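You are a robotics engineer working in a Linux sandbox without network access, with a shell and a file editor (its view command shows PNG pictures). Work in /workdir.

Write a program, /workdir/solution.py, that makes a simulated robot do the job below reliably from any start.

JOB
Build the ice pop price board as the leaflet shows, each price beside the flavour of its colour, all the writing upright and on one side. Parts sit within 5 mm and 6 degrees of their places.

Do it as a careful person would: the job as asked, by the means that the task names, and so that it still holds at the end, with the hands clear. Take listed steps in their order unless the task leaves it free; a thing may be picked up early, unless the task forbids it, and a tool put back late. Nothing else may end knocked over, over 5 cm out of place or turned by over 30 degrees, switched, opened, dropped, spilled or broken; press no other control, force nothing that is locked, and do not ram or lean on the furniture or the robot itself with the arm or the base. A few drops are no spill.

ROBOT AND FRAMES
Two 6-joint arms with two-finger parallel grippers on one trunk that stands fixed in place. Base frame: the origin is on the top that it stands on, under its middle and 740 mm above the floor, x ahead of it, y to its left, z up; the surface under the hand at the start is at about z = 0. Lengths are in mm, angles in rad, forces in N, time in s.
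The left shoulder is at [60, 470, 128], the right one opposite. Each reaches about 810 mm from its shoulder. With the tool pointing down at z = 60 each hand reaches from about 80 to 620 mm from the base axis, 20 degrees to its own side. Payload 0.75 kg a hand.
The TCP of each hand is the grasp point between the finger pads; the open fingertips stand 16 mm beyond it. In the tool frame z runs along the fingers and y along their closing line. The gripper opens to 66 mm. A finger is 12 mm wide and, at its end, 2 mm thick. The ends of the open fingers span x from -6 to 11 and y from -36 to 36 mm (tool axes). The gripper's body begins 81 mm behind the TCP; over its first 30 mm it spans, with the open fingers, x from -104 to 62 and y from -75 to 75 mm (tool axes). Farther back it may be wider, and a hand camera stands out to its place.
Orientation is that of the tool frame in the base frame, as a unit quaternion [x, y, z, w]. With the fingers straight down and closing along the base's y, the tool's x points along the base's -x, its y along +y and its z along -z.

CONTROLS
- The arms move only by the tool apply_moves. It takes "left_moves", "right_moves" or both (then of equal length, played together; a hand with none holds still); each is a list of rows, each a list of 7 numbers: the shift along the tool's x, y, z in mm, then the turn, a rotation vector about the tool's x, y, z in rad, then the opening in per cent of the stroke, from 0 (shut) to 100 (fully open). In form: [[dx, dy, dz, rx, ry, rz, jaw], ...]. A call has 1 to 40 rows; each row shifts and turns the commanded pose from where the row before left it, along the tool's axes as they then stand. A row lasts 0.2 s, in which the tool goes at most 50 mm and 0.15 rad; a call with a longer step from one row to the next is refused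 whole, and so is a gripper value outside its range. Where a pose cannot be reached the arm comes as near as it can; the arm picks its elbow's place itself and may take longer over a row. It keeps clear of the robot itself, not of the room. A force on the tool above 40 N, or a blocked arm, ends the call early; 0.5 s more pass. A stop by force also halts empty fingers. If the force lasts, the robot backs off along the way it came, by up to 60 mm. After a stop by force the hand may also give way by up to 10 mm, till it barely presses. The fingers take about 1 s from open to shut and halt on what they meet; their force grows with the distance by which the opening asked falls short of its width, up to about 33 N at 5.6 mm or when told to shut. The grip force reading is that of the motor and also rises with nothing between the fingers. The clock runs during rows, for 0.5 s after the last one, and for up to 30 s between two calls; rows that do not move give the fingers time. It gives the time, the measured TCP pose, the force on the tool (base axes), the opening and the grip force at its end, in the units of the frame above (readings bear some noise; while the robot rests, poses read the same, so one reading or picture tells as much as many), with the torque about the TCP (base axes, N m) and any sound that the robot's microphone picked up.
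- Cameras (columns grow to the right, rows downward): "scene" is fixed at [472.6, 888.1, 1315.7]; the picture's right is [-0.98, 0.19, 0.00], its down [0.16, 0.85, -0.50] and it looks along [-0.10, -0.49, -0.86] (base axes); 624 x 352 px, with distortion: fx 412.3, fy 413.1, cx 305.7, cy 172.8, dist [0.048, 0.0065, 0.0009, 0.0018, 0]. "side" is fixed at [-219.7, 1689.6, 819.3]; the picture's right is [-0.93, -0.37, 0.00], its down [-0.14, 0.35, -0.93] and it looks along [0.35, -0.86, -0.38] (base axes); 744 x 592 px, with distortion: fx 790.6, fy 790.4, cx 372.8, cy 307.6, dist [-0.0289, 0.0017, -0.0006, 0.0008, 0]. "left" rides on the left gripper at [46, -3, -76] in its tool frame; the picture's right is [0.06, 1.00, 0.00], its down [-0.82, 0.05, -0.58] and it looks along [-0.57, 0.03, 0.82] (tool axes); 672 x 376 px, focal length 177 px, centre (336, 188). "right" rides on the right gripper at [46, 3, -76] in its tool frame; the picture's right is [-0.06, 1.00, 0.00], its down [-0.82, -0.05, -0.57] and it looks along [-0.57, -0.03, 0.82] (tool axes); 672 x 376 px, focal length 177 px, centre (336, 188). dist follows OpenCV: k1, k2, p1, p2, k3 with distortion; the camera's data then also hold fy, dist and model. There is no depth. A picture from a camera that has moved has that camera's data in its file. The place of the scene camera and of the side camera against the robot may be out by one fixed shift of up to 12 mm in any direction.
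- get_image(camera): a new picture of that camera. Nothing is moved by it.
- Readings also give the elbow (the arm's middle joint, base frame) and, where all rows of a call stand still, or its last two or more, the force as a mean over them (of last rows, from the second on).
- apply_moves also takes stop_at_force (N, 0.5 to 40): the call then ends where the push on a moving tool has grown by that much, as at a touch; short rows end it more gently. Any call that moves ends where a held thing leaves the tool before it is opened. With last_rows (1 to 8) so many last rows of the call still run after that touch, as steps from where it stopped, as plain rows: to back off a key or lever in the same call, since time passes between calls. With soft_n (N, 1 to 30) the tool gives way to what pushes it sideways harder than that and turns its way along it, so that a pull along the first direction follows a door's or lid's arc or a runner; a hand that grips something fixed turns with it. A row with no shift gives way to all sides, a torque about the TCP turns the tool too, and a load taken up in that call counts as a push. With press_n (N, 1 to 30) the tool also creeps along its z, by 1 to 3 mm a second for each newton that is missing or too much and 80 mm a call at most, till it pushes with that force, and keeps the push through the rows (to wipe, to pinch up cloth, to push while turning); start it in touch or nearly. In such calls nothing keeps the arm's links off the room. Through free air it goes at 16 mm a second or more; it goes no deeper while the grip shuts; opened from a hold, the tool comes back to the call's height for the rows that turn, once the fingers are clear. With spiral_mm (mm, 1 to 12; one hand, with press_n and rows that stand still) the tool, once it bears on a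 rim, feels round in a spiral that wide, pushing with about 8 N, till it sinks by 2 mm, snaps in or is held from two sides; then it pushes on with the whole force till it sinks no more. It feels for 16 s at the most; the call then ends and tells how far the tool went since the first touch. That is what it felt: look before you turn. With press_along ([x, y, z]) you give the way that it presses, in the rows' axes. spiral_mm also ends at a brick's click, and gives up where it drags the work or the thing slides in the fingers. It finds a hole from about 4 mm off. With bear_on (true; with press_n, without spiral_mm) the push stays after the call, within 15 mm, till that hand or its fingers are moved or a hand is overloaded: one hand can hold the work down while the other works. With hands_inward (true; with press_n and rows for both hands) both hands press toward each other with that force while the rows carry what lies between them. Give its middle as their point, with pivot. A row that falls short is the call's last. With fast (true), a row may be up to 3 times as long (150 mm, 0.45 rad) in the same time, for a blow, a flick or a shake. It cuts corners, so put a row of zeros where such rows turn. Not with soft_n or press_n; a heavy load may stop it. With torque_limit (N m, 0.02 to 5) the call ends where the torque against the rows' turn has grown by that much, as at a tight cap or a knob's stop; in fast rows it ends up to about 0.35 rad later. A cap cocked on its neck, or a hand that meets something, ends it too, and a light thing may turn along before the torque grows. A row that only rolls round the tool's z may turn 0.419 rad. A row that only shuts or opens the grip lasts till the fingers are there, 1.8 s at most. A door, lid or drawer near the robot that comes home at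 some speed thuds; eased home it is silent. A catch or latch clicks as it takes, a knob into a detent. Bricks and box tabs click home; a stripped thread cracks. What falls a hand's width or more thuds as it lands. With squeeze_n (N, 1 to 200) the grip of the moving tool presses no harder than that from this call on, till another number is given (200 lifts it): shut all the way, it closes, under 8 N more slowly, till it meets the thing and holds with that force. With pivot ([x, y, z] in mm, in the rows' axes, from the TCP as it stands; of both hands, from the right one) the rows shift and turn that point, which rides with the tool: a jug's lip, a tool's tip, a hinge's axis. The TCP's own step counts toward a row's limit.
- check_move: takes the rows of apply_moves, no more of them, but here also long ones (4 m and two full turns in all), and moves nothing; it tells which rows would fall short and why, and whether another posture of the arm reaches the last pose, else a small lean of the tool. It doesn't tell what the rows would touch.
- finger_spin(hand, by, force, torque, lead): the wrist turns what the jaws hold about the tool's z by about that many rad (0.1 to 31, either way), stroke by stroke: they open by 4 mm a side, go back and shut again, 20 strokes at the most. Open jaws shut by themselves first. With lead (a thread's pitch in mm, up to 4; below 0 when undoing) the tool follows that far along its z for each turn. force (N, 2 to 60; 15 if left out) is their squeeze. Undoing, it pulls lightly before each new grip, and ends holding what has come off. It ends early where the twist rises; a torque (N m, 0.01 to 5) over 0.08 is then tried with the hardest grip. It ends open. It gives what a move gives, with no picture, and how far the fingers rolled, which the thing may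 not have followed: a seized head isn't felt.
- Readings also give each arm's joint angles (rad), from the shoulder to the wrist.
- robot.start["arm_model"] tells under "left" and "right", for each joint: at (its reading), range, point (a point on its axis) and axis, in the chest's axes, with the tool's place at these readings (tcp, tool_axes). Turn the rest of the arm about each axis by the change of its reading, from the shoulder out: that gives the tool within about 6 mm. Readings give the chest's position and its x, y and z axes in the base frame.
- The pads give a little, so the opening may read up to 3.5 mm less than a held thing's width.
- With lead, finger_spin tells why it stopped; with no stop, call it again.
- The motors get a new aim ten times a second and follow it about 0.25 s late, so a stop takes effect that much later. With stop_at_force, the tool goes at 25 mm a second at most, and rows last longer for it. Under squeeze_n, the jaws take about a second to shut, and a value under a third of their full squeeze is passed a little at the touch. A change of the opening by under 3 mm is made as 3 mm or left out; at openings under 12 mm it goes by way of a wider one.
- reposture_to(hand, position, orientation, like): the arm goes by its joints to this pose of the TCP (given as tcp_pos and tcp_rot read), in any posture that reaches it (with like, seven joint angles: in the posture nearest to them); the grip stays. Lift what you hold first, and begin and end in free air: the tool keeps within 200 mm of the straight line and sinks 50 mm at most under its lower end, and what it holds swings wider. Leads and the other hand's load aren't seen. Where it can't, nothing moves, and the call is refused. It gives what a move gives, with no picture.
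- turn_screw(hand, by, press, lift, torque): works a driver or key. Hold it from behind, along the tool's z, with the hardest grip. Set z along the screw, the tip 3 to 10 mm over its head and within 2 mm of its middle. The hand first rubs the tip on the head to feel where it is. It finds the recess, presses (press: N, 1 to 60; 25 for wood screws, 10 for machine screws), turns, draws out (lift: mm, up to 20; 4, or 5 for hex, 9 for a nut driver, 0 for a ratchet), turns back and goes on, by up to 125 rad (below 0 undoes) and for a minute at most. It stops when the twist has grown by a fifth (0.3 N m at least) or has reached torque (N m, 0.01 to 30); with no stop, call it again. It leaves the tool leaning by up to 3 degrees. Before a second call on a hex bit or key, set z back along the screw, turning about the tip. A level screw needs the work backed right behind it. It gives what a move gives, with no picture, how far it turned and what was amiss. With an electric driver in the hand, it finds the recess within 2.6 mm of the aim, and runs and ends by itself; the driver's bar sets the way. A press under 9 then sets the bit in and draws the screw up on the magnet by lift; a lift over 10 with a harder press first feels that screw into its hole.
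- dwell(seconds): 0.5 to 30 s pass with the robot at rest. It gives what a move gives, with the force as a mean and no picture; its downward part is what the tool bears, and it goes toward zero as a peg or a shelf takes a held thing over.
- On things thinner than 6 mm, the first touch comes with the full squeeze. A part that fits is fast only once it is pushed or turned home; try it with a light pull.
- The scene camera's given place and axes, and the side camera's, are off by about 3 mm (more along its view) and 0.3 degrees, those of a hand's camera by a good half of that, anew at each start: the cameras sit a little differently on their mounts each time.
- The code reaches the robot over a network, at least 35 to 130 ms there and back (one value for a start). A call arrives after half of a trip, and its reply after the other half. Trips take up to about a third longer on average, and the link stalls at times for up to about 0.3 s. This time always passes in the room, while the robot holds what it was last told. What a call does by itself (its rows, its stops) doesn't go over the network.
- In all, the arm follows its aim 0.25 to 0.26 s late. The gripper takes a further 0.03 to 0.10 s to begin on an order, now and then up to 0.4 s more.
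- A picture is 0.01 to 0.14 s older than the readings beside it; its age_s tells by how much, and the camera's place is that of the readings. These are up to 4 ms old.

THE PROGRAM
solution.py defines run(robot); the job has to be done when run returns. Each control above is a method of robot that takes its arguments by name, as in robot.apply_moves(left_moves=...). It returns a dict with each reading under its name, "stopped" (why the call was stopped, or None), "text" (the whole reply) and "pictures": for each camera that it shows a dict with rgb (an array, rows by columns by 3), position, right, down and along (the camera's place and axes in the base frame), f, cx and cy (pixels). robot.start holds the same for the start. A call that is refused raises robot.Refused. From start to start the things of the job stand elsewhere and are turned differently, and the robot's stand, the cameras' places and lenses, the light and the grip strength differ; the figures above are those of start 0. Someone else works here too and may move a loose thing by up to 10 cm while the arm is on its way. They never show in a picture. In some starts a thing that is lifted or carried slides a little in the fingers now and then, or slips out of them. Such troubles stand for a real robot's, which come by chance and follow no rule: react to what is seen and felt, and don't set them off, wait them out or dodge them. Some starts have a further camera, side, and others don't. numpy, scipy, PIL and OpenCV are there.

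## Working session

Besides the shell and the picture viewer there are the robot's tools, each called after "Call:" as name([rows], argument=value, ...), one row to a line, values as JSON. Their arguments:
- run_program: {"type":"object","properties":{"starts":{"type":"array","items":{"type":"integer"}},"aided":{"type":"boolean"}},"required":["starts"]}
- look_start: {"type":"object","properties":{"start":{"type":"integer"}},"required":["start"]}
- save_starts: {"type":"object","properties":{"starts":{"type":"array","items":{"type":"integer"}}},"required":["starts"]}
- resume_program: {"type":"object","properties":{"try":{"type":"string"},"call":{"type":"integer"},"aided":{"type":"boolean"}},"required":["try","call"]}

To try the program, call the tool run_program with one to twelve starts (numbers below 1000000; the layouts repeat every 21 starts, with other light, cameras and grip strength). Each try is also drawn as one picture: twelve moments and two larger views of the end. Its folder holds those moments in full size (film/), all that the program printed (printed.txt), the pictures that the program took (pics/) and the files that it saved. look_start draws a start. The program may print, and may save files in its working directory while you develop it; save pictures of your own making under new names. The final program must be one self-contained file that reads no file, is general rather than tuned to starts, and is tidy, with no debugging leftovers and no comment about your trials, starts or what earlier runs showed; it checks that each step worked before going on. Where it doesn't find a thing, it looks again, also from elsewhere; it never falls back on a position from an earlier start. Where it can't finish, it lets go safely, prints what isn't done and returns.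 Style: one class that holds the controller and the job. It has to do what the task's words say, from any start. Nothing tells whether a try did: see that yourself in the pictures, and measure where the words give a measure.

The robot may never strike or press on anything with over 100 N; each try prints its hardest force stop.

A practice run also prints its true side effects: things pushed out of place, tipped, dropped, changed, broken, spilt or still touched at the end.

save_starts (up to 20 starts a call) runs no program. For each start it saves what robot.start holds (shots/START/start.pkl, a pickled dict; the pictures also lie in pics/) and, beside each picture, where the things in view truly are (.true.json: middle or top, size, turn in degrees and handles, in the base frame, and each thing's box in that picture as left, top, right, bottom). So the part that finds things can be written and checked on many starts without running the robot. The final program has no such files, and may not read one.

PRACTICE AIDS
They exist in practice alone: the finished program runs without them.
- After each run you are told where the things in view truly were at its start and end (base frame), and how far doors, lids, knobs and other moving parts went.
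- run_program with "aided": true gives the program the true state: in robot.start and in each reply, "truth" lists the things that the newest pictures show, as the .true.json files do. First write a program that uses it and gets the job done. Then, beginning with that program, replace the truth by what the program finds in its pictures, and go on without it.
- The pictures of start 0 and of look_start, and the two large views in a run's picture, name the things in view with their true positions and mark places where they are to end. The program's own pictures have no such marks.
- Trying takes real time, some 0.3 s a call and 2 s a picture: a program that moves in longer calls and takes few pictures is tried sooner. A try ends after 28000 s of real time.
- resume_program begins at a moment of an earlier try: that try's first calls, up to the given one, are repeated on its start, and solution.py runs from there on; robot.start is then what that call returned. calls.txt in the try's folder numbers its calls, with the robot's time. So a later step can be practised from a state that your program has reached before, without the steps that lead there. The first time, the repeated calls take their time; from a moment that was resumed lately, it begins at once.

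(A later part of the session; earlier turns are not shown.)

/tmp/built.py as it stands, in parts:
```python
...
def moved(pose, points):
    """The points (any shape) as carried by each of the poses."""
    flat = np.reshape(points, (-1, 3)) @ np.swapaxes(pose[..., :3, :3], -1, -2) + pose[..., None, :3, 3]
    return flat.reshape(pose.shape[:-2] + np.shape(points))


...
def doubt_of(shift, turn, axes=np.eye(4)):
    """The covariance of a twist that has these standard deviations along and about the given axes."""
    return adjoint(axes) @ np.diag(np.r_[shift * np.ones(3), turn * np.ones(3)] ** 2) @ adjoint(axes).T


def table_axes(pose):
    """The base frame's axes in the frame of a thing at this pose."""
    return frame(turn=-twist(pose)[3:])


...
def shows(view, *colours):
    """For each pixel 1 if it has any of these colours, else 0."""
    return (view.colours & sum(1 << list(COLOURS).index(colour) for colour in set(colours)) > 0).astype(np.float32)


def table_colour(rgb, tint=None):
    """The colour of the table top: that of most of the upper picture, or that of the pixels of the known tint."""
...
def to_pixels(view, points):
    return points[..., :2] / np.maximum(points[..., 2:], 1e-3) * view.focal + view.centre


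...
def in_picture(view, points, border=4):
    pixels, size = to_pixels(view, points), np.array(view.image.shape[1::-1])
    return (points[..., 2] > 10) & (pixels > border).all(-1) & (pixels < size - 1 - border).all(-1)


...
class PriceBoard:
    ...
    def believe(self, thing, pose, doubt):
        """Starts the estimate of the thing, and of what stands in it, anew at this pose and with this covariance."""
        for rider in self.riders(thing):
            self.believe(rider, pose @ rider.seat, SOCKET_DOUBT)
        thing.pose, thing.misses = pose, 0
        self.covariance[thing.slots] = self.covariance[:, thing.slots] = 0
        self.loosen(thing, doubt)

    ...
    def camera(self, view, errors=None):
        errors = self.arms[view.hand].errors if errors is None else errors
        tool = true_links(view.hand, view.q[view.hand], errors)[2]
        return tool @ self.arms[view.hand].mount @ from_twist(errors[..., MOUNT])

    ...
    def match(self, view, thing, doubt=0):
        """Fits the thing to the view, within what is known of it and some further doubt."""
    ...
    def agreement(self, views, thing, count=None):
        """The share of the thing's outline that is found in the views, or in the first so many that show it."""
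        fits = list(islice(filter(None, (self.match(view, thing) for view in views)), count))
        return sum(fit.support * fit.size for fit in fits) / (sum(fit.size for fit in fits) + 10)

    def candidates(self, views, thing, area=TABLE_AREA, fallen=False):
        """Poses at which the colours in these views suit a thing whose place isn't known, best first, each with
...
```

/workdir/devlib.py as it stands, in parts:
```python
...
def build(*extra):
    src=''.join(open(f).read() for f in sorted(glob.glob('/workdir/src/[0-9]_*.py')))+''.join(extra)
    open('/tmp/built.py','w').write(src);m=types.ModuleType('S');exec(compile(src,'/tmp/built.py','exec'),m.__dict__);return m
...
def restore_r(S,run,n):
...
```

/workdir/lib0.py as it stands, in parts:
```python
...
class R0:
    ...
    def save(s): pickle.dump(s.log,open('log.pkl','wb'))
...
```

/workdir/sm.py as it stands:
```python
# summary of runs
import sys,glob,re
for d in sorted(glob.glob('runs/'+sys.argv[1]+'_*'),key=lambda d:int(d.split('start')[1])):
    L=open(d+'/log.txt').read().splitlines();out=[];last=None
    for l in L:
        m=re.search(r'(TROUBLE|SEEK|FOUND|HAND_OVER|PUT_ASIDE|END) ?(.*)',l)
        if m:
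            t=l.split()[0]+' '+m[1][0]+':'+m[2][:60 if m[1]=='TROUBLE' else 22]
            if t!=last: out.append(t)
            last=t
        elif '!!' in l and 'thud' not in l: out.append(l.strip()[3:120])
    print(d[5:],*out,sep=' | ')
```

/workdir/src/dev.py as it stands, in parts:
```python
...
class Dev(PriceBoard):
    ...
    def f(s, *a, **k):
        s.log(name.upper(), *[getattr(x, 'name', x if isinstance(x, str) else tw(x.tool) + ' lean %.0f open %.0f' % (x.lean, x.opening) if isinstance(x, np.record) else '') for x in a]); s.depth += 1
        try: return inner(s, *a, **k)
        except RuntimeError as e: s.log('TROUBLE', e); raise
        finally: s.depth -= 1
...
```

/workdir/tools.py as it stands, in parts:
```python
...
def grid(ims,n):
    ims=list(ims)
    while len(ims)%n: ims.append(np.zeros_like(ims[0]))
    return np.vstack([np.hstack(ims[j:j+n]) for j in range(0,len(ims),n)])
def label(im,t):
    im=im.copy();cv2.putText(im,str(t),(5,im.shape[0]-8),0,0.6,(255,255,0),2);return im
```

```bash
cd /workdir && cat src/5_seeing.py; python sm.py 017
```

```text
    # ------------------------------------------------------------ the filter

    def add_thing(self, name, kind, colour):
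        size = len(self.covariance)
        self.covariance = block_diag(self.covariance, np.eye(6))
        thing = SimpleNamespace(name=name, kind=kind, colour=colour, slots=size + np.arange(6), pose=None, last_pose=None,
                                holder=None, base=None, seat=None, misses=0, faces={}, writing=None, oriented=False)
        self.things.append(thing)
        return thing

    def riders(self, thing):
        return [other for other in self.things if other.base is thing]

    def believe(self, thing, pose, doubt):
        """Starts the estimate of the thing, and of what stands in it, anew at this pose and with this covariance."""
        for rider in self.riders(thing):
            self.believe(rider, pose @ rider.seat, SOCKET_DOUBT)
        thing.pose, thing.misses = pose, 0
        self.covariance[thing.slots] = self.covariance[:, thing.slots] = 0
        self.loosen(thing, doubt)

    def loosen(self, thing, doubt):
        """Allows for a move of the thing, along with what stands in it."""
        group = [thing] + self.riders(thing)
        slots = np.concatenate([member.slots for member in group])
        carry = np.vstack([adjoint(inv(member.pose) @ thing.pose) for member in group])
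        self.covariance[np.ix_(slots, slots)] += carry @ doubt @ carry.T

    def forget(self, thing):
        for member in [thing] + self.riders(thing):
            if member.pose is not None:
                member.last_pose = self.pose(member)
            member.pose = member.holder = None

    def snapshot(self):
        return SimpleNamespace(covariance=self.covariance.copy(), poses=[thing.pose for thing in self.things],
                               errors=[(arm.errors.copy(), arm.slop_at) for arm in self.arms.values()])

    def revert(self, snapshot):
        self.covariance = snapshot.covariance.copy()
        for thing, pose in zip(self.things, snapshot.poses):
            thing.pose = pose
        for arm, (errors, slop_at) in zip(self.arms.values(), snapshot.errors):
            arm.errors, arm.slop_at = errors.copy(), slop_at

    def drift(self, hand, q):
        """The farther the arm comes, the less is known of the part of its error that changes."""
        arm = self.arms[hand]
        kept, slop = np.exp(-effort(q - arm.slop_at) / 250), arm.slots[SLOP]
        arm.errors[SLOP] *= kept
        self.covariance[slop] *= kept
        self.covariance[:, slop] *= kept
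        self.covariance[slop, slop] += (1 - kept ** 2) * ARM_SIGMA[SLOP] ** 2
        arm.slop_at = q

    def camera(self, view, errors=None):
        errors = self.arms[view.hand].errors if errors is None else errors
        tool = true_links(view.hand, view.q[view.hand], errors)[2]
        return tool @ self.arms[view.hand].mount @ from_twist(errors[..., MOUNT])

    def expected(self, view, thing):
        """The thing's pose in the camera's frame, and how its twist depends on the filter's state."""
        def relative(errors):
            carrier = true_links(thing.holder, view.q[thing.holder], errors[thing.holder])[2] if thing.holder else np.eye(4)
            return inv(self.camera(view, errors[view.hand])) @ carrier @ thing.pose

        now = {hand: arm.errors for hand, arm in self.arms.items()}
        pose, slopes = relative(now), np.zeros((6, len(self.covariance)))
        slopes[:, thing.slots] = np.eye(6)
        for hand in {view.hand, thing.holder} - {None}:
            nudged = relative({**now, hand: now[hand] + 1e-5 * np.eye(len(ARM_SIGMA))})
            slopes[:, self.arms[hand].slots] = twist(inv(pose) @ nudged).T / 1e-5
        return pose, slopes

    def scenery(self, view, without=None):
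        """All known solids but one thing's, in the camera's frame."""
        solids = [ROBOT_STAND] + [self.body(hand, view.q[hand], view.gap[hand] + 2) for hand in HANDS]
        solids += [moved(self.pose(thing), BULK[thing.kind]) for thing in self.things
                   if thing.pose is not None and thing is not without]
        return moved(inv(self.camera(view)), np.concatenate(solids))

    def match(self, view, thing, doubt=0):
        """Fits the thing to the view, within what is known of it and some further doubt."""
        self.drift(view.hand, view.q[view.hand])
        view.camera = self.camera(view)
        relative, slopes = self.expected(view, thing)
        prior = slopes @ self.covariance @ slopes.T + MODEL_DOUBT + doubt
        fit = fit_edges(view, relative, thing, prior, self.scenery(view, thing), self.random)
        if fit is None or fit.size < 6:
            return None
        fit.slopes, fit.prior = slopes, prior
        fit.good = fit.support > 0.6 and fit.change @ np.linalg.solve(prior, fit.change) < 30
        return fit

    def accept(self, fit):
        gain = self.covariance @ fit.slopes.T @ inv(fit.prior)
        self.covariance -= gain @ (fit.prior - inv(inv(fit.prior) + fit.information)) @ gain.T
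        self.covariance = (self.covariance + self.covariance.T) / 2
        self.correct(gain @ fit.change)

    def correct(self, change):
        for arm in self.arms.values():
            arm.errors += change[arm.slots]
        for thing in self.things:
            if thing.pose is not None:
                thing.pose = thing.pose @ from_twist(change[thing.slots])

    def absorb(self, views, thing):
        """Updates the filter from each view in which the thing, or what stands in it, shows as expected; gives the
        share of those."""
        good = seen = 0
        for view in views:
            for member in self.riders(thing) + [thing]:
                fit = self.match(view, member)
                if fit:
                    seen += 1
                    if fit.good:
                        good += 1
                        self.accept(fit)
        return good / max(seen, 1)

    # ------------------------------------------------------------ detecting things

    def picture(self, hand):
        picture, arm = self.robot.get_image(camera=hand)["pictures"][hand], self.arms[hand]
        arm.q = joint_angles(hand, read_camera(picture) @ inv(arm.mount))
        table = table_colour(picture["rgb"], arm.tint)
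        arm.tint = table / table[1] if arm.tint is None else arm.tint
        return SimpleNamespace(
            hand=hand, q={name: self.arms[name].q for name in HANDS}, gap={name: self.arms[name].gap for name in HANDS},
            image=((picture["rgb"] / 255) ** 2.2).astype(np.float32), colours=colour_bits(picture["rgb"], table),
            focal=picture["f"], centre=np.array([picture["cx"], picture["cy"]]) - 0.5)

    def agreement(self, views, thing, count=None):
        """The share of the thing's outline that is found in the views, or in the first so many that show it."""
        fits = list(islice(filter(None, (self.match(view, thing) for view in views)), count))
        return sum(fit.support * fit.size for fit in fits) / (sum(fit.size for fit in fits) + 10)

    def candidates(self, views, thing, area=TABLE_AREA, fallen=False):
        """Poses at which the colours in these views suit a thing whose place isn't known, best first, each with
        whether it is off the table."""
        bare = [other for other in (self.foot, self.block) if other.pose is not None and fallen and thing.colour != "brown"]
        bare_solids = np.concatenate([ROOM[:0]] + [moved(other.pose, BULK[other.kind]) for other in bare])
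        for view in views:
            self.drift(view.hand, view.q[view.hand])
            view.camera = self.camera(view)
            view.votes = votes(view, thing.colour, *(moved(inv(view.camera), solids) for solids in (self.solids(bare), bare_solids)))
        ways = product(RESTS[thing.kind], (False, True)) if fallen else [(RESTS[thing.kind][0], False)]
        found = [(merit - 0.1 * loose, pose, loose) for rest, loose in ways
                 for merit, pose in likely_poses(views, thing, rest, area, self.obstacles(), self.random, loose)]
        return [entry[1:] for entry in sorted(found, key=lambda entry: -entry[0])]

    def detect(self, views, thing, area=TABLE_AREA, fallen=False, seats=()):
        """Seeks the thing in these seats and by its colour, and takes the pose that its edges bear out best."""
        def suppose(pose, loose):
            tilt = 0.1 if loose else 0.001
            self.believe(thing, pose, doubt_of((7, 7, 4 if loose else 0.05 + 0.4 * fallen), (tilt, tilt, 0.08), table_axes(pose)))
            return sorted(views, key=lambda view: norm(view.camera[:3, 3] - pose[:3, 3]))

        best, best_score = None, 0.58
        for pose, loose in [(seat, False) for seat in seats] + self.candidates(views, thing, area, fallen):
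            if thing.kind not in GRIPS and thing.last_pose is not None and pose[:3, 0] @ thing.last_pose[:3, 0] < 0:
                pose = pose @ HALF_TURN
            if fallen:
                saved = self.snapshot()
                self.absorb(suppose(pose, loose)[:5], thing)
                score, pose = self.agreement(views, thing) - 0.06 * loose, thing.pose
                self.revert(saved)
            else:
                score = self.agreement(suppose(pose, loose), thing, 5)
            if score > best_score:
                best, best_score = (pose, loose), score
            if best_score > 0.85:
                break
        if best is not None and self.absorb(suppose(*best), thing) > 0.4:
            return True
        for member in [thing] + self.riders(thing):
            member.pose = None
        return False

    def calibrate(self, views):
        """Finds the foot, and from its edges in all the views the arms' errors."""
        start = best = self.snapshot()
        best_score = 0.5
        for first in views[::2] + views[1::2]:
            self.revert(start)
            for pose, _ in self.candidates([first], self.foot)[:1]:
                self.foot.pose, order = pose, [first] + [views[index] for index in self.random.permutation(len(views))]
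                by_hand = [[view for view in order if view.hand == hand] for hand in (first.hand, OTHER[first.hand])]
                for _ in range(3):
                    self.covariance = start.covariance.copy()
                    pull = np.concatenate([-arm.errors / ARM_SIGMA ** 2 * (np.arange(30) < SLOP.start) for arm in self.arms.values()])
                    self.believe(self.foot, self.foot.pose, doubt_of((20, 20, 0.05), (0.001, 0.001, 0.08)))
                    self.absorb(by_hand[0] + by_hand[1], self.foot)
                    self.correct(self.covariance[:, :len(pull)] @ pull)
                score = min(self.agreement(some, self.foot) for some in by_hand) - sum(
                    norm(arm.errors / ARM_SIGMA) ** 2 for arm in self.arms.values()) / 1000
                if score > best_score:
                    best, best_score = self.snapshot(), score
            if best_score > 0.86:
                break
        self.revert(best)
        if best is not start:
            self.turn_foot(views)
        return best is not start

    def turn_foot(self, views):
        """Turns the foot's frame so that its middle socket lies where the views show a hole."""
        spots = moved(self.foot.pose, np.array([(SOCKETS[1], 0, FOOT_TOP), (-SOCKETS[1], 0, FOOT_TOP)]))
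        darker = 0
        for view in views:
            points = moved(inv(self.camera(view)), spots)
            if in_picture(view, points).all() and (cast(self.scenery(view), points)[0] > 0.98).all():
                darker += np.diff(np.log(sample(view.image, to_pixels(view, points)[None])[0].sum(1) + 0.01))[0]
        if darker < 0:
            self.believe(self.foot, self.foot.pose @ HALF_TURN, STANDING_DOUBT)
            self.absorb(views, self.foot)

    def turn_post(self, views, post):
        """Turns a fallen post's frame about its axis and, if it lies, end for end, as the views bear out best."""
        start, trials = self.snapshot(), []
        poses = post.pose @ np.array([np.eye(4), QUARTER_TURN, END_FOR_END, END_FOR_END @ QUARTER_TURN])
        for pose in poses[poses[:, 2, 2] > -0.7]:
            self.believe(post, pose, doubt_of((1.5, 1.5, 10), (0.02, 0.02, 0.1)))
            self.absorb(views, post)
            trials.append((sum(fit.tally for fit in filter(None, (self.match(view, post) for view in views))), self.snapshot()))
            self.revert(start)
        self.revert(max(trials, key=lambda trial: trial[0])[1])

    def take_stock(self, views):
        """Seeks all that has not been found yet in these views."""
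        if self.foot.pose is None and not self.calibrate(views):
            return
        if self.block.pose is None:
            self.detect(views, self.block)
        if self.leaflet.pose is None:
            self.detect(views, self.leaflet, area=((400, -700), (720, 700)))
        for thing in [self.headboard] + self.slats + self.tiles:
            if thing.pose is None and thing.last_pose is None:
                self.detect(views, thing)

017_start31 | 566 T:the fingers didn't close on the yellow slat as they should | 579 S:yellow slat | 606 F:yellow slat 182.9 232. | 940 E:cpu 89 pics 173
017_start32 | 1033 E:cpu 101 pics 174
017_start35 | 165 S:pink tile | 233 T:the pink tile is nowhere to be seen | 244 E:cpu 32 pics 45
017_start36 | 150 S:pink slat | 171 F:pink slat 485.8 234.6  | 627 T:something near the yellow slat doesn't show where it was | 636 S:pink tile | 666 F:pink tile 170.6 9.2 15 | 1183 E:cpu 130 pics 194
017_start38 | 178 S:pink tile | 235 T:the pink tile is nowhere to be seen | 245 E:cpu 35 pics 47
017_start40 | call 506 stopped in row 7 (left hand): the held thing left the tool; the commanded pose is now the measured one None | 881 T:the white slat has slipped out of the left hand | 884 S:white slat | 905 F:white slat 352.9 250.1 | 920 H:white slat -32.0 0.0 2 | 1093 E:cpu 114 pics 198
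```

```bash
cd /workdir && cat src/3_pictures.py
```

```text
# ---------------------------------------------------------------- pictures

PROFILE_STEP = 0.5
# Ranges of hue (degrees), saturation and value, in a picture in which the table is grey of value 1.
COLOURS = {"green": ((80, 135), (0.3, 1), (0.12, 9)), "yellow": ((33.5, 65), (0.55, 1), (0.25, 9)),
           "pink": ((-75, -11), (0.4, 1), (0.3, 9)), "blue": ((205, 250), (0.48, 1), (0.1, 9)),
           "white": ((190, 265), (0.07, 0.36), (0.55, 9)), "brown": ((-40, 22), (0.16, 0.8), (0.1, 0.8)),
           "dark wood": ((-45, 28), (0.14, 0.8), (0.1, 0.85)), "light wood": ((15, 34), (0.34, 1), (0.08, 1.2)),
           "table": ((-90, 270), (0, 0.07), (0.7, 1.3)), "black": ((-90, 270), (0, 0.4), (0, 0.36)),
           "deep shade": ((-90, 270), (0, 1), (0, 0.16))}


def colour_bits(rgb, table):
    """For each pixel, one bit for each of the colours that it may have."""
    hsv = cv2.cvtColor((cv2.GaussianBlur(rgb.astype(np.float32), (3, 3), 0.5) / table).astype(np.float32), cv2.COLOR_RGB2HSV)
    hsv[..., 0] = (hsv[..., 0] + 90) % 360 - 90
    return sum((cv2.inRange(hsv, *np.array(ranges, float).T.copy()) & 1).astype(np.uint16) << bit
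               for bit, ranges in enumerate(COLOURS.values()))


def shows(view, *colours):
    """For each pixel 1 if it has any of these colours, else 0."""
    return (view.colours & sum(1 << list(COLOURS).index(colour) for colour in set(colours)) > 0).astype(np.float32)


def table_colour(rgb, tint=None):
    """The colour of the table top: that of most of the upper picture, or that of the pixels of the known tint."""
    pixels = rgb[:140:2, ::2].reshape(-1, 3) + 1.0
    if tint is None:
        pixels = pixels[(pixels[:, 1] > 110) & (pixels[:, 2] < pixels[:, 0]) & (pixels[:, 2] > 0.55 * pixels[:, 0])]
        return np.median(pixels, 0)
    alike = (abs(pixels / pixels[:, 1:2] - tint).max(1) < 0.05) & (pixels[:, 1] > 100)
    return tint * (np.percentile(pixels[alike, 1], 60) if alike.mean() > 0.04 else 190)


def to_pixels(view, points):
    return points[..., :2] / np.maximum(points[..., 2:], 1e-3) * view.focal + view.centre


def to_rays(view, pixels):
    return np.concatenate([(pixels - view.centre) / view.focal, np.ones(pixels.shape[:-1] + (1,))], -1)


def in_picture(view, points, border=4):
    pixels, size = to_pixels(view, points), np.array(view.image.shape[1::-1])
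    return (points[..., 2] > 10) & (pixels > border).all(-1) & (pixels < size - 1 - border).all(-1)


def sample(image, pixels, how=cv2.INTER_LINEAR):
    return cv2.remap(image, pixels.astype(np.float32), None, how, borderMode=cv2.BORDER_REPLICATE)


def across(solids, rays):
    """Which of the solids (in a camera's frame) may lie on any of the rays."""
    low, high = rays[:, :2].min(0), rays[:, :2].max(0)
    flat, depth = solids[..., :2], solids[..., 2:]
    return ~((flat < low * depth).all(1) | (flat > high * depth).all(1) | (depth < 0).all(1)).any(1)


def visible_edges(view, relative, kind, others):
    """Points on the thing's edges that the camera should see, with their normals in the picture."""
    lines = moved(relative, LINES[kind])
    counts = norm(lines[:, 1] - lines[:, 0], axis=1) * view.focal / np.maximum(norm(lines, axis=2).min(1), 40) / 3
    counts = np.clip(counts, 1, 50).astype(int)
    line = np.repeat(np.arange(len(lines)), counts)
    share = np.concatenate([(np.arange(count) + 0.5) / count for count in counts])
    points = lines[line, 0] + share[:, None] * (lines[line, 1] - lines[line, 0])
    keep = in_picture(view, points)
    if keep.sum() < 10:
        return None
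    line, points = line[keep], points[keep]
    pixels = to_pixels(view, points)
    normals = unit(to_pixels(view, points + 0.1 * unit(lines[line, 1] - lines[line, 0])) - pixels)[:, ::-1] * (1, -1)

    # An edge counts where it parts two surfaces, each of which fills the next pixels.
    rays = to_rays(view, pixels + np.array([-2, -0.03, 0.03, 2])[:, None, None] * normals).reshape(-1, 3)
    own = moved(relative, BULK[kind])
    depth, index, facing = cast(np.concatenate([own, others[across(others, rays)]]), rays)
    depth, index, facing = depth.reshape(4, -1), index.reshape(4, -1), facing.reshape(4, -1, 3)
    mine = (index >= 0) & (index < len(own))

    def same(a, b):
        flush = ((facing[a] * facing[b]).sum(1) > 0.98) & (abs(depth[a] - depth[b]) < 0.2 * points[:, 2])
        return np.where(mine[a] | mine[b], mine[a] & mine[b] & flush, True)

    drawn = line >= len(SHAPES[kind]) * len(EDGES)
    keep = ((abs(depth[1:3].min(0) - points[:, 2]) < 0.7) & (~same(1, 2) | drawn) & same(0, 1) & same(2, 3)
            & (mine[1] | mine[2]) & (mine | (depth > points[:, 2] - 1)).all(0)
            & ~(mine & (index >= len(SHAPES[kind]))).any(0))
    if keep.sum() < 10:
        return None
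    normals = (normals * np.where(mine[1], 1, -1)[:, None])[keep]
    points, line = points[keep], line[keep]
    slope = np.hstack([normals, -(normals * points[:, :2]).sum(1, keepdims=True) / points[:, 2:]])
    slope = slope * view.focal / points[:, 2:] @ relative[:3, :3]
    return SimpleNamespace(
        pixels=pixels[keep], normals=normals, outline=(mine[1] != mine[2])[keep], drawn=drawn[keep],
        on_top=((facing[1:3] @ view.camera[2, :3] > 0.7) & mine[1:3]).any(0)[keep],
        share=1 / np.sqrt(np.maximum(np.bincount(line)[line], 6) / 6),
        jacobian=np.hstack([slope, np.cross(moved(inv(relative), points), slope)]))


def edge_profiles(view, edges, colour, reach):
    """Along each normal: offsets, the steepness of the picture, and how well it suits an edge of this colour."""
    offsets = np.arange(-reach - 2, reach + 2.01, PROFILE_STEP)
    spots = edges.pixels[:, None] + offsets[:, None] * edges.normals[:, None]
    sideways = edges.normals[:, None, ::-1] * (1, -1)
    values = sum(sample(view.image, spots + side * sideways, cv2.INTER_CUBIC) for side in (-1, 0, 1)) / 3
    light = values[:, 2:-6] + values[:, 6:-2] + 0.02
    steepness = norm(values[:, 5:-3] - values[:, 3:-5], axis=2)
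    contrast = norm((values[:, 5:-3] - values[:, 3:-5]) / light, axis=2)
    own = sample(shows(view, colour, "deep shade" if colour in ("dark wood", "brown") else colour), spots)
    inner, outer = own[:, :-8], own[:, 8:]
    one_sided = edges.drawn | (edges.on_top & (colour == "white"))
    suits = np.where(edges.outline[:, None], (0.15 + 0.85 * inner) * (1 - 0.6 * outer),
                     np.where(one_sided[:, None], np.maximum(inner, outer), 0.4 * inner * outer))
    return offsets[4:-4], steepness, np.clip((contrast - 0.015) / 0.08, 0, 1) * suits


def search_edges(edges, offsets, merit, prior, random):
    """The twist within the prior that puts most edges on good places."""
    some = random.permutation(len(merit))[:150]
    jacobian, merit, share = edges.jacobian[some], merit[some], edges.share[some]
    mean, spread, stiffness = np.zeros(6), prior, inv(prior)
    for _ in range(8):
        size = np.sqrt(((jacobian @ spread) * jacobian).sum(1).mean())
        width = int(max(1.5, 0.6 * size) / PROFILE_STEP)
        smooth = grey_dilation(merit, structure=-np.linspace(-1, 1, 2 * width + 1)[None] ** 2)
        guesses = mean + random.normal(size=(1200, 6)) @ np.linalg.cholesky(spread).T
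        index = np.rint((guesses @ jacobian.T - offsets[0]) / PROFILE_STEP).clip(0, len(offsets) - 1).astype(int)
        score = 60 * smooth[np.arange(len(some)), index] @ share / share.sum() - ((guesses @ stiffness) * guesses).sum(1) / 2
        best = guesses[np.argsort(-score)[:30]]
        mean, spread = best[:10].mean(0), np.cov(best.T) + 1e-4 * prior
        if size < 0.7:
            break
    return mean


def nearest_edges(offsets, steepness, merit, expected):
    """The offset of the best steep place near each expected one, and its merit."""
    left, middle, right = steepness[:, :-2], steepness[:, 1:-1], steepness[:, 2:]
    worth = ((middle >= left) & (middle > right)) * merit[:, 1:-1]
    pick = np.arange(len(merit)), (worth * np.exp(-((offsets[1:-1] - expected[:, None]) / 1.3) ** 2)).argmax(1)
    fine = (left[pick] - right[pick]) / np.minimum(left[pick] - 2 * middle[pick] + right[pick], -1e-9) / 2
    return offsets[1:-1][pick[1]] + PROFILE_STEP * fine.clip(-1, 1), worth[pick]


def fit_edges(view, relative, thing, prior, others, random):
    """Fits the thing to the picture: the twist from its expected pose, the information gained, the share of
    its outline that was found. None if too little of it can be seen."""
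    change, stiffness = np.zeros(6), inv(prior)
    for attempt in range(4):
        edges = visible_edges(view, relative @ from_twist(change), thing.kind, others)
        if edges is None:
            return None
        jacobian, step = edges.jacobian, np.zeros(6)
        size = 0 if attempt else np.sqrt(np.percentile(((jacobian @ prior) * jacobian).sum(1), 90))
        offsets, steepness, merit = edge_profiles(view, edges, thing.colour, int(np.clip(3 * size, 4, 60)))
        if size > 0.7:
            step = search_edges(edges, offsets, merit, prior, random)
        for width in (1.5, 1.0, 0.7, 0.6):
            found, worth = nearest_edges(offsets, steepness, merit, jacobian @ step)
            weight = edges.share * worth / (1 + ((found - jacobian @ step) / width) ** 2) ** 2 / 0.4 ** 2
            information = jacobian.T @ (jacobian * weight[:, None])
            step = np.linalg.solve(information + stiffness, jacobian.T @ (weight * found) - stiffness @ change)
        change = twist(from_twist(change) @ from_twist(step))
        if abs(jacobian @ step).max() < 1.5:
            break
    matched = (abs(found - jacobian @ step) < 1) & (worth > 0.2)
    # The sides of a white thing take the table's tint, so that only its top is sure to show.
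    counted = edges.on_top | (edges.outline & matched) if thing.colour == "white" else edges.outline
    share = edges.share * counted
    return SimpleNamespace(change=change, information=information, size=share.sum(), tally=edges.share @ (matched - 0.5),
                           support=share @ matched / (share.sum() + 1e-9), edges=edges, matched=matched, res=found - jacobian @ step)


def votes(view, colour, known, bare):
    """For each pixel: what speaks for and against a thing of this colour on its ray, and what speaks against one above
    the foot's top. Where the known solids show, nothing does; but the bare ones have another colour. All are given in
    the camera's frame."""
    def uncovered(solids):
        free = np.ones(view.image.shape[:2], np.uint8)
        for corners in solids[(solids[..., 2] > 5).all(1)]:
            cv2.fillConvexPoly(free, cv2.convexHull(np.rint(to_pixels(view, corners)).astype(np.int32)), 0)
        return cv2.erode(free, None)

    own, table = shows(view, colour), shows(view, "table")
    free, level = uncovered(known), uncovered(bare)
    other = (1 - shows(view, colour, "table", "black")) * free
    return np.dstack([100 * own * free, 200 * table + 40 * other * level, 150 * other * (1 - level)]).astype(np.uint8)


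def occupancy(views, points):
    """For each point, from 0 to 1, how well the views' votes agree that it lies in the sought thing."""
    values = []
    for some in np.array_split(points.reshape(-1, 3).astype(np.float32), points.size // 90000 + 1):
        tally = np.zeros(some.shape, np.float32)
        for view in views:
            seen = moved(inv(view.camera).astype(np.float32), some)
            pixels = np.where(seen[:, 2:] > 10, to_pixels(view, seen), -9).clip(-9, 9999).astype(np.float32)
            tally += cv2.remap(view.votes, pixels[None], None, cv2.INTER_LINEAR)[0]
        own, against, above = tally.T
        values.append(own / (own + against + above * (some[:, 2] > FOOT_TOP) + 30))
    return np.concatenate(values).reshape(points.shape[:-1])


def depth_outside(solids, points):
    """For each point about its distance from the solids, below 0 inside them."""
    normals, offsets = planes(solids)
    return ((points @ normals.reshape(-1, 3).T).reshape(len(points), -1, 6) - offsets).max(-1).min(-1)


def probes(thing, rest):
    """Points that should show the thing's colour and points round it that should not, for this resting pose."""
    shape = moved(rest, SHAPES[thing.kind])
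    if thing.kind == "leaflet":
        corners, middle = shape[0, (0, 1, 5, 4, 0), :], shape[0].mean(0)
        rim = np.linspace(corners[:-1], corners[1:], 12, endpoint=False).reshape(-1, 3) - middle
        return middle + 0.95 * rim, np.maximum(middle + 1.08 * rim, (-999, -999, 0))
    low, high = shape.min((0, 1)), shape.max((0, 1))
    points = np.random.default_rng(0).uniform(low - (20, 20, 0), high + 20, (20000, 3))
    if thing.colour == "white":
        points[:, 2] = high[2] - 1.6
    depth = depth_outside(shape, points)
    return points[(depth < -1.5) & (depth > -8)][:50], points[(depth > 6) & (depth < 16)][:70]


def likely_poses(views, thing, rest, area, taken, random, loose=False):
    """Poses at which the colours suit the thing, each with its merit. It is sought in this resting pose, shifted over
    the area (two corners) and turned about the vertical, if loose also raised and tilted, but not in the taken solids."""
    inside, around = probes(thing, rest)
    middle = inside.mean(0)
    points = (np.vstack([inside, around]) - middle).astype(np.float32)

    def merit(poses):
        values = occupancy(views, moved(poses.astype(np.float32), points))
        return values[:, :len(inside)].mean(1) - 0.8 * values[:, len(inside):].mean(1)

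    spots = np.mgrid[area[0][0]:area[1][0]:6, area[0][1]:area[1][1]:6, 0:200 if loose else 1:8].reshape(3, -1).T + middle[2] * Z
    spots = random.permutation(spots[occupancy(views, spots) > 0.45])[:5000]
    if len(spots):
        spots = spots[depth_outside(taken, spots) > 6][:500 if loose else 250]
    if not len(spots):
        return []
    turns = np.arange(0, 2 * np.pi, 0.16)
    poses = frame(np.repeat(spots, len(turns), 0), np.outer(np.tile(turns, len(spots)), Z))
    poses = poses @ frame(turn=random.normal(size=(len(poses), 3)) * (0.2, 0.35, 0) * loose)
    scores, found = merit(poses), []
    while len(found) < 6 and scores.max() > 0.15:
        pose = poses[scores.argmax()]
        scores[norm(poses[:, :3, 3] - pose[:3, 3], axis=1) < 30] = 0
        for size in (1, 1, 0.6, 0.3, 0.15) * (1 + loose):
            steps = random.normal(size=(200, 6)) * size * (10, 10, 6 * loose, 0.15 * loose, 0.1 * loose, 0.1)
            merits = merit(pose @ from_twist(steps))
            pose = pose @ from_twist(steps[np.argsort(-merits)[:10]].mean(0))
        free = depth_outside(taken, moved(pose, inside - middle)) > -2
        found.append((merits.max() * (free.mean() > 0.8), pose @ frame(-middle) @ rest))
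    return [entry for entry in found if entry[0] > 0.3]


def face_picture(view, relative, kind, side, others):
    """The middle of the face at this side (-1 or 1 along y), unwarped and with NaN where it is hidden, and its
    sharpness: the pixels that it spans per mm, less for what is hidden."""
    length, depth, low, high = WRITING_FIELD[kind]
    x, z = np.meshgrid(np.linspace(-length, length, 40), np.linspace(high, low, 16))
    points = moved(relative, np.stack([-side * x, side * depth + 0 * x, z], -1))
    some = points[::5]
    hidden = cast(np.concatenate([others, moved(relative, BULK[kind])]), some.reshape(-1, 3))[0] < 0.99
    hidden = grey_dilation((hidden.reshape(some.shape[:2]) | ~in_picture(view, some)).any(0), 7)
    if hidden.mean() > 0.65:
        return None, 0
    pixels = to_pixels(view, points)
    slopes = np.stack([(pixels[8, -1] - pixels[8, 0]) / (2 * length), (pixels[0, 20] - pixels[-1, 20]) / (high - low)])
    face = np.where(hidden[:, None], np.nan, sample(view.image, pixels) ** 0.45)
    return face, np.linalg.svd(slopes)[1][-1] * np.sqrt(1 - hidden.mean())


def smoothed(picture, across, down):
    """The picture blurred, with NaN where it was."""
    seen = np.isfinite(picture).astype(float)
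    total, weight = (cv2.GaussianBlur(layer, None, across, sigmaY=down) for layer in (np.nan_to_num(picture), seen))
    return total / (weight + 1e-9) + 0 * picture


def likeness(face, model):
    """How well the writing in a face agrees with that in another, from -1 to 1."""
    first, second = (np.nan_to_num(smoothed(grey, 0.8, 0.8) - smoothed(grey, 4, 4)) for grey in (norm(face, axis=2), norm(model, axis=2)))
    return max((np.roll(first, shift, (0, 1)) * second).sum() for shift in product((-1, 0, 1), range(-2, 3))) / (
        norm(first) * norm(second) + 1e-9)


def ink(face):
    """How strongly upright strokes show in the face: below 0.03 in a blank one."""
    strokes = smoothed(face, 0.8, 2.5)
    return np.nanmean(norm(strokes[:, 2:] - strokes[:, :-2], axis=2)) / (np.nanmean(norm(face, axis=2)) + 0.1)
```

```bash
cd /workdir && cat runs/017_start38/log.txt | tail -60 | cut -c1-200; ls runs/017_start38 | head -100 | tr '\n' ' '; cat sh.py r1.py r2.py devlib.py
```

```text
  126 c62 pic 28 left ok 2 bad
  126 c62 turn brown slat -1 -1 1
  126 c62 faces brown slat {1: (0.58, 0.016), -1: (0.99, 0.212)} True None
  126 c62 LOCATE brown tile
  131 c64  pic 29 right ok 6 bad
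  136 c66 pic 30 right ok 7 bad
  136 c66 faces brown tile {-1: (1.03, 0.258)} True None
  136 c66 LOCATE yellow slat
  140 c67    mv l 11 z 89 miss -2.5 1.4 1.6 | 0.5 F 0 -2 -0
  140 c68  pic 31 left ok 4 bad
  146 c70 pic 32 left ok 2 bad
  146 c70 faces yellow slat {-1: (1.01, 0.241)} True None
  146 c70 LOCATE yellow tile
  152 c72  pic 33 right ok 2 bad
  159 c74 pic 34 right ok 6 bad
  164 c76 pic 35 right ok 2 bad
  164 c76 turn yellow tile -1 -1 1
  164 c76 faces yellow tile {1: (1.18, 0.005), -1: (0.71, 0.203)} True None
  164 c76 LOCATE pink slat
  172 c78  pic 36 left ok 2 bad
  178 c80 pic 37 left ok 5 bad
  178 c80 faces pink slat {1: (1.21, 0.008), -1: (0.63, 0.123)} True None
  178 c80 LOCATE pink tile
  178 c80  SEEK pink tile
  181 c81     mv r 9 z 193 miss -0.7 1.2 1.1 | 0.4 F -6 -4 -2
  181 c82   pic 38 right ok 0 bad
  187 c84   pic 39 left ok 0 bad
  187 c84   RECOGNISE  pink tile
  194 c86   pic 40 left ok 0 bad
  200 c88   pic 41 right ok 0 bad
  200 c88   RECOGNISE  pink tile
  209 c90   pic 42 right ok 3 bad
  212 c91     mv r 9 z 107 miss -1.3 1.5 -1.8 | 0.4 F -1 -2 0
  212 c92   pic 43 right ok 5 bad
  212 c92   RECOGNISE  pink tile
  219 c94   pic 44 right ok 1 bad
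  226 c96   pic 45 right ok 4 bad ps:0.59/53/1
  226 c96   RECOGNISE  pink tile
  233 c98   pic 46 left ok 0 bad
  235 c99     mv l 7 z 122 miss 1.0 -3.1 -3.3 | 0.6 F -4 -1 0
  235 c100   pic 47 left ok 0 bad
  235 c100   RECOGNISE  pink tile
  235 c100   TROUBLE the pink tile is nowhere to be seen
  235 c100  TROUBLE the pink tile is nowhere to be seen
  235 c100 WITHDRAW
  245 c102 WITHDRAW
  245 c102 SEAT post 1 226.3 134.3 -5.6 | -0.0 -0.4 173.3
  245 c102 SEAT post 2 -19.4 142.4 -2.5 | 0.0 0.2 173.2
  245 c102 SEAT post 3 -175.1 150.8 -2.4 | -0.0 0.1 173.2
  245 c102 SEAT green slat -146.5 -128.8 -40.1 | 0.0 -0.0 170.5
  245 c102 SEAT green tile 251.4 178.3 -40.0 | -0.0 0.0 150.1
  245 c102 SEAT brown slat -238.0 66.4 -72.2 | 0.0 -0.0 -8.9
  245 c102 SEAT brown tile 148.4 -124.5 -72.0 | 0.0 -0.0 -85.8
  245 c102 SEAT yellow slat -264.5 -245.6 -104.1 | -0.0 -0.0 -97.7
  245 c102 SEAT yellow tile 61.9 227.2 -104.1 | 0.0 -0.0 -91.8
  245 c102 SEAT pink slat -140.4 194.7 -136.2 | 0.0 0.1 -168.6
  245 c102 SEAT white slat -293.6 7.0 -168.1 | 0.0 0.0 -5.2
  245 c102 SEAT white tile 97.9 -198.6 -168.0 | -0.0 -0.0 87.6
  245 c102 SEAT headboard 382.2 31.5 -202.0 | 0.0 -0.0 9.2
  245 c102 END cpu 35 pics 47
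calls.txt film film.png log.txt moves.pkl o023.jpg o024.jpg o025.jpg o026.jpg o027.jpg o028.jpg o029.jpg o030.jpg o031.jpg o032.jpg o033.jpg o034.jpg o035.jpg o036.jpg o037.jpg o038.jpg o039.jpg o040.jpg o041.jpg o042.jpg o043.jpg o044.jpg o045.jpg o046.jpg o047.jpg pics printed.txt r039.pkl r041.pkl r043.pkl r045.pkl r047.pkl s023.pkl s024.pkl s025.pkl s026.pkl s027.pkl s028.pkl s029.pkl s030.pkl s031.pkl s032.pkl s033.pkl s034.pkl s035.pkl s036.pkl s037.pkl s038.pkl s039.pkl s040.pkl s041.pkl s042.pkl s043.pkl s044.pkl s045.pkl s046.pkl s047.pkl solution.py # sh.py run pic[,pic..] [scale] [x0,y0,x1,y1 in 2x pixels]
import sys,cv2,glob,numpy as np
from tools import *
d=glob.glob('runs/'+sys.argv[1])[0];k=float(sys.argv[3]) if len(sys.argv)>3 else .5;ims=[]
for n in sys.argv[2].split(','):
    im=cv2.imread(d+'/o%03d.jpg'%int(n))[...,::-1]
    if len(sys.argv)>4:
        a=list(map(int,sys.argv[4].split(',')));im=im[a[1]:a[3],a[0]:a[2]]
    ims.append(label(cv2.resize(im,None,fx=k,fy=k,interpolation=cv2.INTER_AREA if k<1 else cv2.INTER_CUBIC),n))
save('g',grid(ims,min(len(ims),max(1,1500//ims[0].shape[1]))))
import sys,time
from devlib import *
S=build()
for arg in sys.argv[1:]:
    run,n=arg.split(':');b,views,t,area=restore_r(S,run,int(n));t0=time.time();views=views[:int(__import__("os").environ.get("NV",99))]
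    print(arg,t.name,len(views),'views last',t.last_pose[:3,3] if t.last_pose is not None else None)
    mid=S.marks(t.kind).mean(0)
    for pose,loose in b.candidates(views,t,area,True)[:5]:
        sv=b.snapshot();tilt=.1 if loose else .001
        b.believe(t,pose,S.doubt_of((7,7,4 if loose else .45),(tilt,tilt,.08),S.table_axes(pose)))
        vs=sorted(views,key=lambda v:S.norm(v.camera[:3,3]-pose[:3,3]));b.absorb(vs[:5],t)
        print('  ',loose,S.moved(pose,mid).round(),pose[:3,2].round(2),'->',S.moved(t.pose,mid).round(),t.pose[:3,2].round(2),'agree %.2f'%b.agreement(views,t),[round(float(f.support),2) for f in (b.match(v,t) for v in vs[:6]) if f]);b.revert(sv)
    print('  cpu %.0f'%(time.time()-t0))
import sys
from devlib import *
S=build();run,n=sys.argv[1].split(':');b,views,t,area=restore_r(S,run,int(n));b.candidates(views,t,area,True);ims=[]
for v in views[:int(sys.argv[2])]:
    m=(v.votes*np.array([255,120,160])).clip(0,255).astype(np.uint8)[...,[1,0,2]]
    ims+=[v.rgb,m]
save('g',cv2.resize(grid(ims,2),None,fx=.8,fy=.8,interpolation=cv2.INTER_AREA))
import types,glob,pickle,numpy as np,cv2
from tools import *
np.set_printoptions(precision=2,suppress=True,linewidth=200)
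def build(*extra):
    src=''.join(open(f).read() for f in sorted(glob.glob('/workdir/src/[0-9]_*.py')))+''.join(extra)
    open('/tmp/built.py','w').write(src);m=types.ModuleType('S');exec(compile(src,'/tmp/built.py','exec'),m.__dict__);return m
COL=dict(coconut='white',strawberry='pink',mango='yellow',chocolate='brown',lime='green')
def true_things(S,start):
    out=[]
    for t in truth(start%21):
        n=t['name'];k=next((k for k in('foot','block','post','headboard','slat','tile','leaflet') if k in n),None)
        if not k: continue
        c=dict(foot='foot',block='block',post='post',headboard='blue',leaflet='white').get(k) or COL.get(n.split()[0],n.split()[0])
        out.append((k,c,S.frame([*t['centre'][:2],t['foot_top_z'][0]+(30 if k=='post' else 0)],np.radians(t['yaw'])*S.Z)))
    return out
def overlay(rgb,fits,k=2):
    im=cv2.resize(rgb,None,fx=k,fy=k,interpolation=cv2.INTER_CUBIC)
    for f in fits:
        for u,m,o in zip(f.edges.pixels,f.matched,f.edges.outline):
            cv2.circle(im,tuple(np.rint(((u+.5)*k-.5)*16).astype(int)),14,((0,255,255) if f.good else (255,160,0)) if m else (255,0,0) if o else (128,0,255),-1,cv2.LINE_AA,4)
    return im
NS=types.SimpleNamespace
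def survey_views(S,f):
    D=pickle.load(open(f,'rb'));rob=NS(start=D['start']);b=S.PriceBoard(rob);views=[]
    for v in D['views']:
        for h in S.HANDS:b.arms[h].q=v['q'][h]
        rob.get_image=lambda camera:dict(pictures={camera:v['pic']});views.append(b.picture(v['hand']));views[-1].rgb=v['pic']['rgb']
    b.clutter=b.clutter[:0]
    return b,views
def errors(S,b,st,sym=True):
    out={};T=true_things(S,st)
    for t in b.things:
        c=[P for k,c,P in T if k==t.kind and (k not in('slat','tile') or c==t.colour)]
        if t.pose is None: out[t.name]=None
        elif c:
            e=min((S.twist(S.inv(P)@t.pose@F) for P in c for F in([np.eye(4),S.HALF_TURN] if t.kind not in('foot','leaflet') and (sym or t.kind in('post','block')) else [np.eye(4)])),key=lambda e:S.norm(e[:3])+100*S.norm(e[3:]));out[t.name]=np.r_[e[:3],np.degrees(e[3:])]
    return out
def restore(S,run,n):
    from mock import Mock
    d=glob.glob(f'/workdir/runs/{run}')[0];D=pickle.load(open(d+'/s%03d.pkl'%n,'rb'));st=D['state']
    rob=Mock(S,int(d.split('start')[1])%21%20);b=S.PriceBoard(rob);b.clutter=S.CLUTTER;b.covariance=st['cov'].astype(float)+1e-9*np.eye(len(st['cov']))
    T=lambda i:None if i is None else b.things[i]
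    for t,x in zip(b.things,st['things']):vars(t).update(x);t.base=T(x['base'])
    for h,a in b.arms.items():vars(a).update(st['arms'][h]);a.load=T(st['arms'][h]['load']);rob.q[h]=a.q.copy();rob.cmd[h]=S.link_poses(h,a.aim)[2];rob.gap[h]=a.gap
    b.posts=[T(i) for i in st['posts']];b.by={t.name:t for t in b.things};b.hand=D['hand']
    rgb=cv2.imdecode(D['png'],1);a=b.arms[b.hand];C=S.link_poses(b.hand,D['q'][b.hand])[2]@a.mount
    pic=dict(rgb=rgb,right=C[:3,0],down=C[:3,1],along=C[:3,2],position=C[:3,3],f=D['focal'],cx=D['centre'][0]+.5,cy=D['centre'][1]+.5)
    rob.get_image=lambda camera:dict(pictures={camera:pic});b.rgb=rgb
    return b
def load_pic(f):
    p={k:np.array(v) for k,v in json.load(open(f[:-3]+'json')).items()};p['rgb']=cv2.imread(f)[...,::-1].copy();p['f']=float(p['f']);return p
def run_views(S,run,n=22):
    """survey views of a run, from its pics"""
    d=glob.glob(f'/workdir/runs/{run}')[0];start=dict(pictures={});D=pickle.load(open(sorted(glob.glob(d+'/s[0-9]*.pkl'))[0],'rb'))['state']
    from mock import Mock
    rob=Mock(S,int(d.split('start')[1])%21%20);b=S.PriceBoard(rob);views=[]
    for h in S.HANDS:b.arms[h].mount=D['arms'][h]['mount']
    for f in [f for f in sorted(glob.glob(d+'/pics/*.png')) if '/000_' not in f][:n]:
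        h=f.split('_')[-1][:-4];p=load_pic(f);rob.get_image=lambda camera:dict(pictures={camera:p})
        b.arms[S.OTHER[h]].q=S.joint_angles(S.OTHER[h],S.stand_pose(S.OTHER[h],*S.HOME));views.append(b.picture(h));views[-1].rgb=p['rgb']
    return b,views
def restore_r(S,run,n):
    from mock import Mock
    d=glob.glob(f'/workdir/runs/{run}')[0];D=pickle.load(open(d+'/r%03d.pkl'%n,'rb'));st=D['state']
    rob=Mock(S,int(d.split('start')[1])%21%20);b=S.PriceBoard(rob);b.clutter=S.CLUTTER;b.covariance=st['cov'].astype(float)+1e-9*np.eye(len(st['cov']))
    T=lambda i:None if i is None else b.things[i]
    for t,x in zip(b.things,st['things']):vars(t).update(x);t.base=T(x['base'])
    for h,a in b.arms.items():vars(a).update(st['arms'][h]);a.load=T(st['arms'][h]['load'])
    b.posts=[T(i) for i in st['posts']];b.by={t.name:t for t in b.things};views=[]
    for v in D['views']:
        rgb=cv2.imdecode(v['png'],1);tab=S.table_colour(rgb,b.arms[v['hand']].tint)
        views.append(NS(hand=v['hand'],q=v['q'],gap=v['gap'],image=((rgb/255)**2.2).astype(np.float32),colours=S.colour_bits(rgb,tab),focal=v['focal'],centre=v['centre'],rgb=rgb))
    return b,views,b.by[D['thing']],D['area']
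```

```bash
cd /workdir && cat runs/017_start35/log.txt | tail -50 | cut -c1-200; ls runs/017_start35 | head -100 | tr '\n' ' '
```

```text
  144 c68    mv r 8 z 83 miss 0.3 -1.7 -0.9 | 0.7 F -2 2 -0
  144 c69  pic 31 right ok 4 bad foot:0.29/33/1
  152 c71 pic 32 right ok 2 bad
  152 c71 turn yellow tile -1 -1 1
  152 c71 faces yellow tile {1: (0.64, 0.007), -1: (0.94, 0.198)} True None
  152 c71 LOCATE pink slat
  155 c72    mv l 9 z 96 miss -1.6 0.1 -1.7 | 0.4 F -2 2 0
  155 c73  pic 33 left ok 3 bad
  162 c75 pic 34 left ok 2 bad foot:0.57/40/1 ps:0.50/64/4
  165 c76   mv l 6 z 103 miss 0.4 -0.9 -9.2 | 1.0 F 7 -3 -0
  165 c77 pic 35 left ok 4 bad
  165 c77 turn pink slat -1 -1 1
  165 c77 faces pink slat {1: (1.1, 0.006), -1: (0.65, 0.086)} True None
  165 c77 LOCATE pink tile
  165 c77  SEEK pink tile
  176 c80   pic 36 right ok 5 bad
  181 c82   pic 37 left ok 0 bad
  181 c82   RECOGNISE  pink tile
  189 c84   pic 38 right ok 1 bad
  196 c86   pic 39 right ok 2 bad
  196 c86   RECOGNISE  pink tile
  204 c88   pic 40 left ok 3 bad
  211 c90   pic 41 left ok 0 bad
  211 c90   RECOGNISE  pink tile
  215 c91     mv l 6 z 132 miss 2.1 1.4 -1.9 | 0.5 F -7 -5 -0
  215 c92   pic 42 left ok 0 bad
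  222 c94   pic 43 right ok 1 bad
  222 c94   RECOGNISE  pink tile
  230 c96   pic 44 right ok 3 bad
  233 c97     mv r 8 z 151 miss -0.0 -1.6 -1.2 | 0.2 F -1 -8 -1
  233 c98   pic 45 right ok 3 bad
  233 c98   RECOGNISE  pink tile
  233 c98   TROUBLE the pink tile is nowhere to be seen
  233 c98  TROUBLE the pink tile is nowhere to be seen
  233 c98 WITHDRAW
  244 c100 WITHDRAW
  244 c100 SEAT post 1 18.0 -146.5 -2.7 | 0.1 0.0 -20.3
  244 c100 SEAT post 2 -92.1 -170.7 -2.7 | 0.1 0.1 -20.2
  244 c100 SEAT post 3 -112.2 -195.0 -2.6 | 0.1 0.1 -20.6
  244 c100 SEAT green slat 185.0 187.2 -40.1 | 0.0 0.0 5.1
  244 c100 SEAT green tile -441.2 72.0 -40.1 | 0.0 -0.0 -100.5
  244 c100 SEAT brown slat 463.3 -204.2 -72.0 | 0.1 -0.0 -140.3
  244 c100 SEAT brown tile -342.7 64.5 -72.1 | 0.0 -0.0 -56.1
  244 c100 SEAT yellow slat 352.5 12.6 -104.0 | -0.0 0.1 170.1
  244 c100 SEAT yellow tile -529.9 107.7 -104.1 | -0.0 0.0 74.2
  244 c100 SEAT pink slat 255.1 -168.1 -136.0 | -0.1 0.0 -9.9
  244 c100 SEAT white slat 400.6 103.4 -168.1 | 0.1 -0.1 -160.7
  244 c100 SEAT white tile -186.5 191.7 -168.1 | -0.0 0.0 -36.3
  244 c100 SEAT headboard -294.8 -204.3 -202.0 | 0.1 0.0 65.2
  244 c100 END cpu 32 pics 45
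calls.txt film film.png log.txt moves.pkl o023.jpg o024.jpg o025.jpg o026.jpg o027.jpg o028.jpg o029.jpg o030.jpg o031.jpg o032.jpg o033.jpg o034.jpg o035.jpg o036.jpg o037.jpg o038.jpg o039.jpg o040.jpg o041.jpg o042.jpg o043.jpg o044.jpg o045.jpg pics printed.txt r037.pkl r039.pkl r041.pkl r043.pkl r045.pkl s023.pkl s024.pkl s025.pkl s026.pkl s027.pkl s028.pkl s029.pkl s030.pkl s031.pkl s032.pkl s033.pkl s034.pkl s035.pkl s036.pkl s037.pkl s038.pkl s039.pkl s040.pkl s041.pkl s042.pkl s043.pkl s044.pkl s045.pkl solution.py 
```

```bash
cd /workdir && export OMP_NUM_THREADS=1 OPENBLAS_NUM_THREADS=1; cat > r3.py <<'EOF'
# r3.py RUN:N x y  : crops of the views round a true place, with the colour mask
import sys
from devlib import *
S=build();run,n=sys.argv[1].split(':');b,views,t,area=restore_r(S,run,int(n));p=np.array([float(sys.argv[2]),float(sys.argv[3]),16]);ims=[]
for i,v in enumerate(views):
    c=S.moved(S.inv(b.camera(v)),p)
    if S.in_picture(v,c,20) and S.norm(c)<520:
        u=S.to_pixels(v,c).astype(int);x0,y0=np.clip(u-(50,40),0,(672-100,376-80))
        a=v.rgb[y0:y0+80,x0:x0+100];m=(S.shows(v,t.colour)[y0:y0+80,x0:x0+100,None]*np.array([255,255,255])).astype(np.uint8)
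        tab=S.table_colour(v.rgb,b.arms[v.hand].tint);px=v.rgb[u[1]-2:u[1]+3,u[0]-2:u[0]+3].mean((0,1))
        print(i,v.hand,round(S.norm(c)),'hsv',cv2.cvtColor((px/tab).astype(np.float32)[None,None],cv2.COLOR_RGB2HSV)[0,0],px.round(),tab.round())
        ims.append(label(cv2.resize(np.hstack([a,m]),None,fx=2.4,fy=2.4,interpolation=cv2.INTER_CUBIC),str(i)))
save('g',grid(ims[:12],3))
print([(round(float(m),2),P[:3,3].round()) for m,P in (b.candidates(views,t),0)[1:1] ])
for P,l in b.candidates(views,t):
    b.believe(t,P,S.doubt_of((7,7,.05),(.001,.001,.08),S.table_axes(P)));vs=sorted(views,key=lambda v:S.norm(v.camera[:3,3]-P[:3,3]))
    print(P[:3,3].round(),'agree %.2f'%b.agreement(vs,t,5),[round(float(f.support),2) for f in (b.match(v,t) for v in vs[:6]) if f])
EOF
python r3.py 017_start38:47 79 -93
```

```text
1 left 471 hsv [327.48   0.6    0.97] [184.  70. 107.] [189. 180. 151.]
4 left 516 hsv [324.53   0.58   1.07] [201.  80. 123.] [188. 179. 150.]
12 right 378 hsv [322.54   0.52   1.05] [199.  92. 130.] [189. 181. 153.]
15 right 420 hsv [338.4    0.64   0.7 ] [139.  48.  67.] [200. 192. 162.]
16 right 437 hsv [335.87   0.6    0.68] [118.  45.  61.] [173. 166. 140.]
17 right 512 hsv [236.83   0.08   0.15] [27. 26. 24.] [192. 184. 156.]
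21 right 433 hsv [333.22   0.54   0.83] [156.  69.  88.] [188. 180. 152.]
[]
[ 79. -94.   0.] agree 0.52 [0.87, 0.53]
[ 79. -94.   0.] agree 0.50 [0.95, 0.56]
[ 78. -90.   0.] agree 0.47 [0.7, 0.56]
[ 33. 692.   0.] agree 0.10 [0.0]
```

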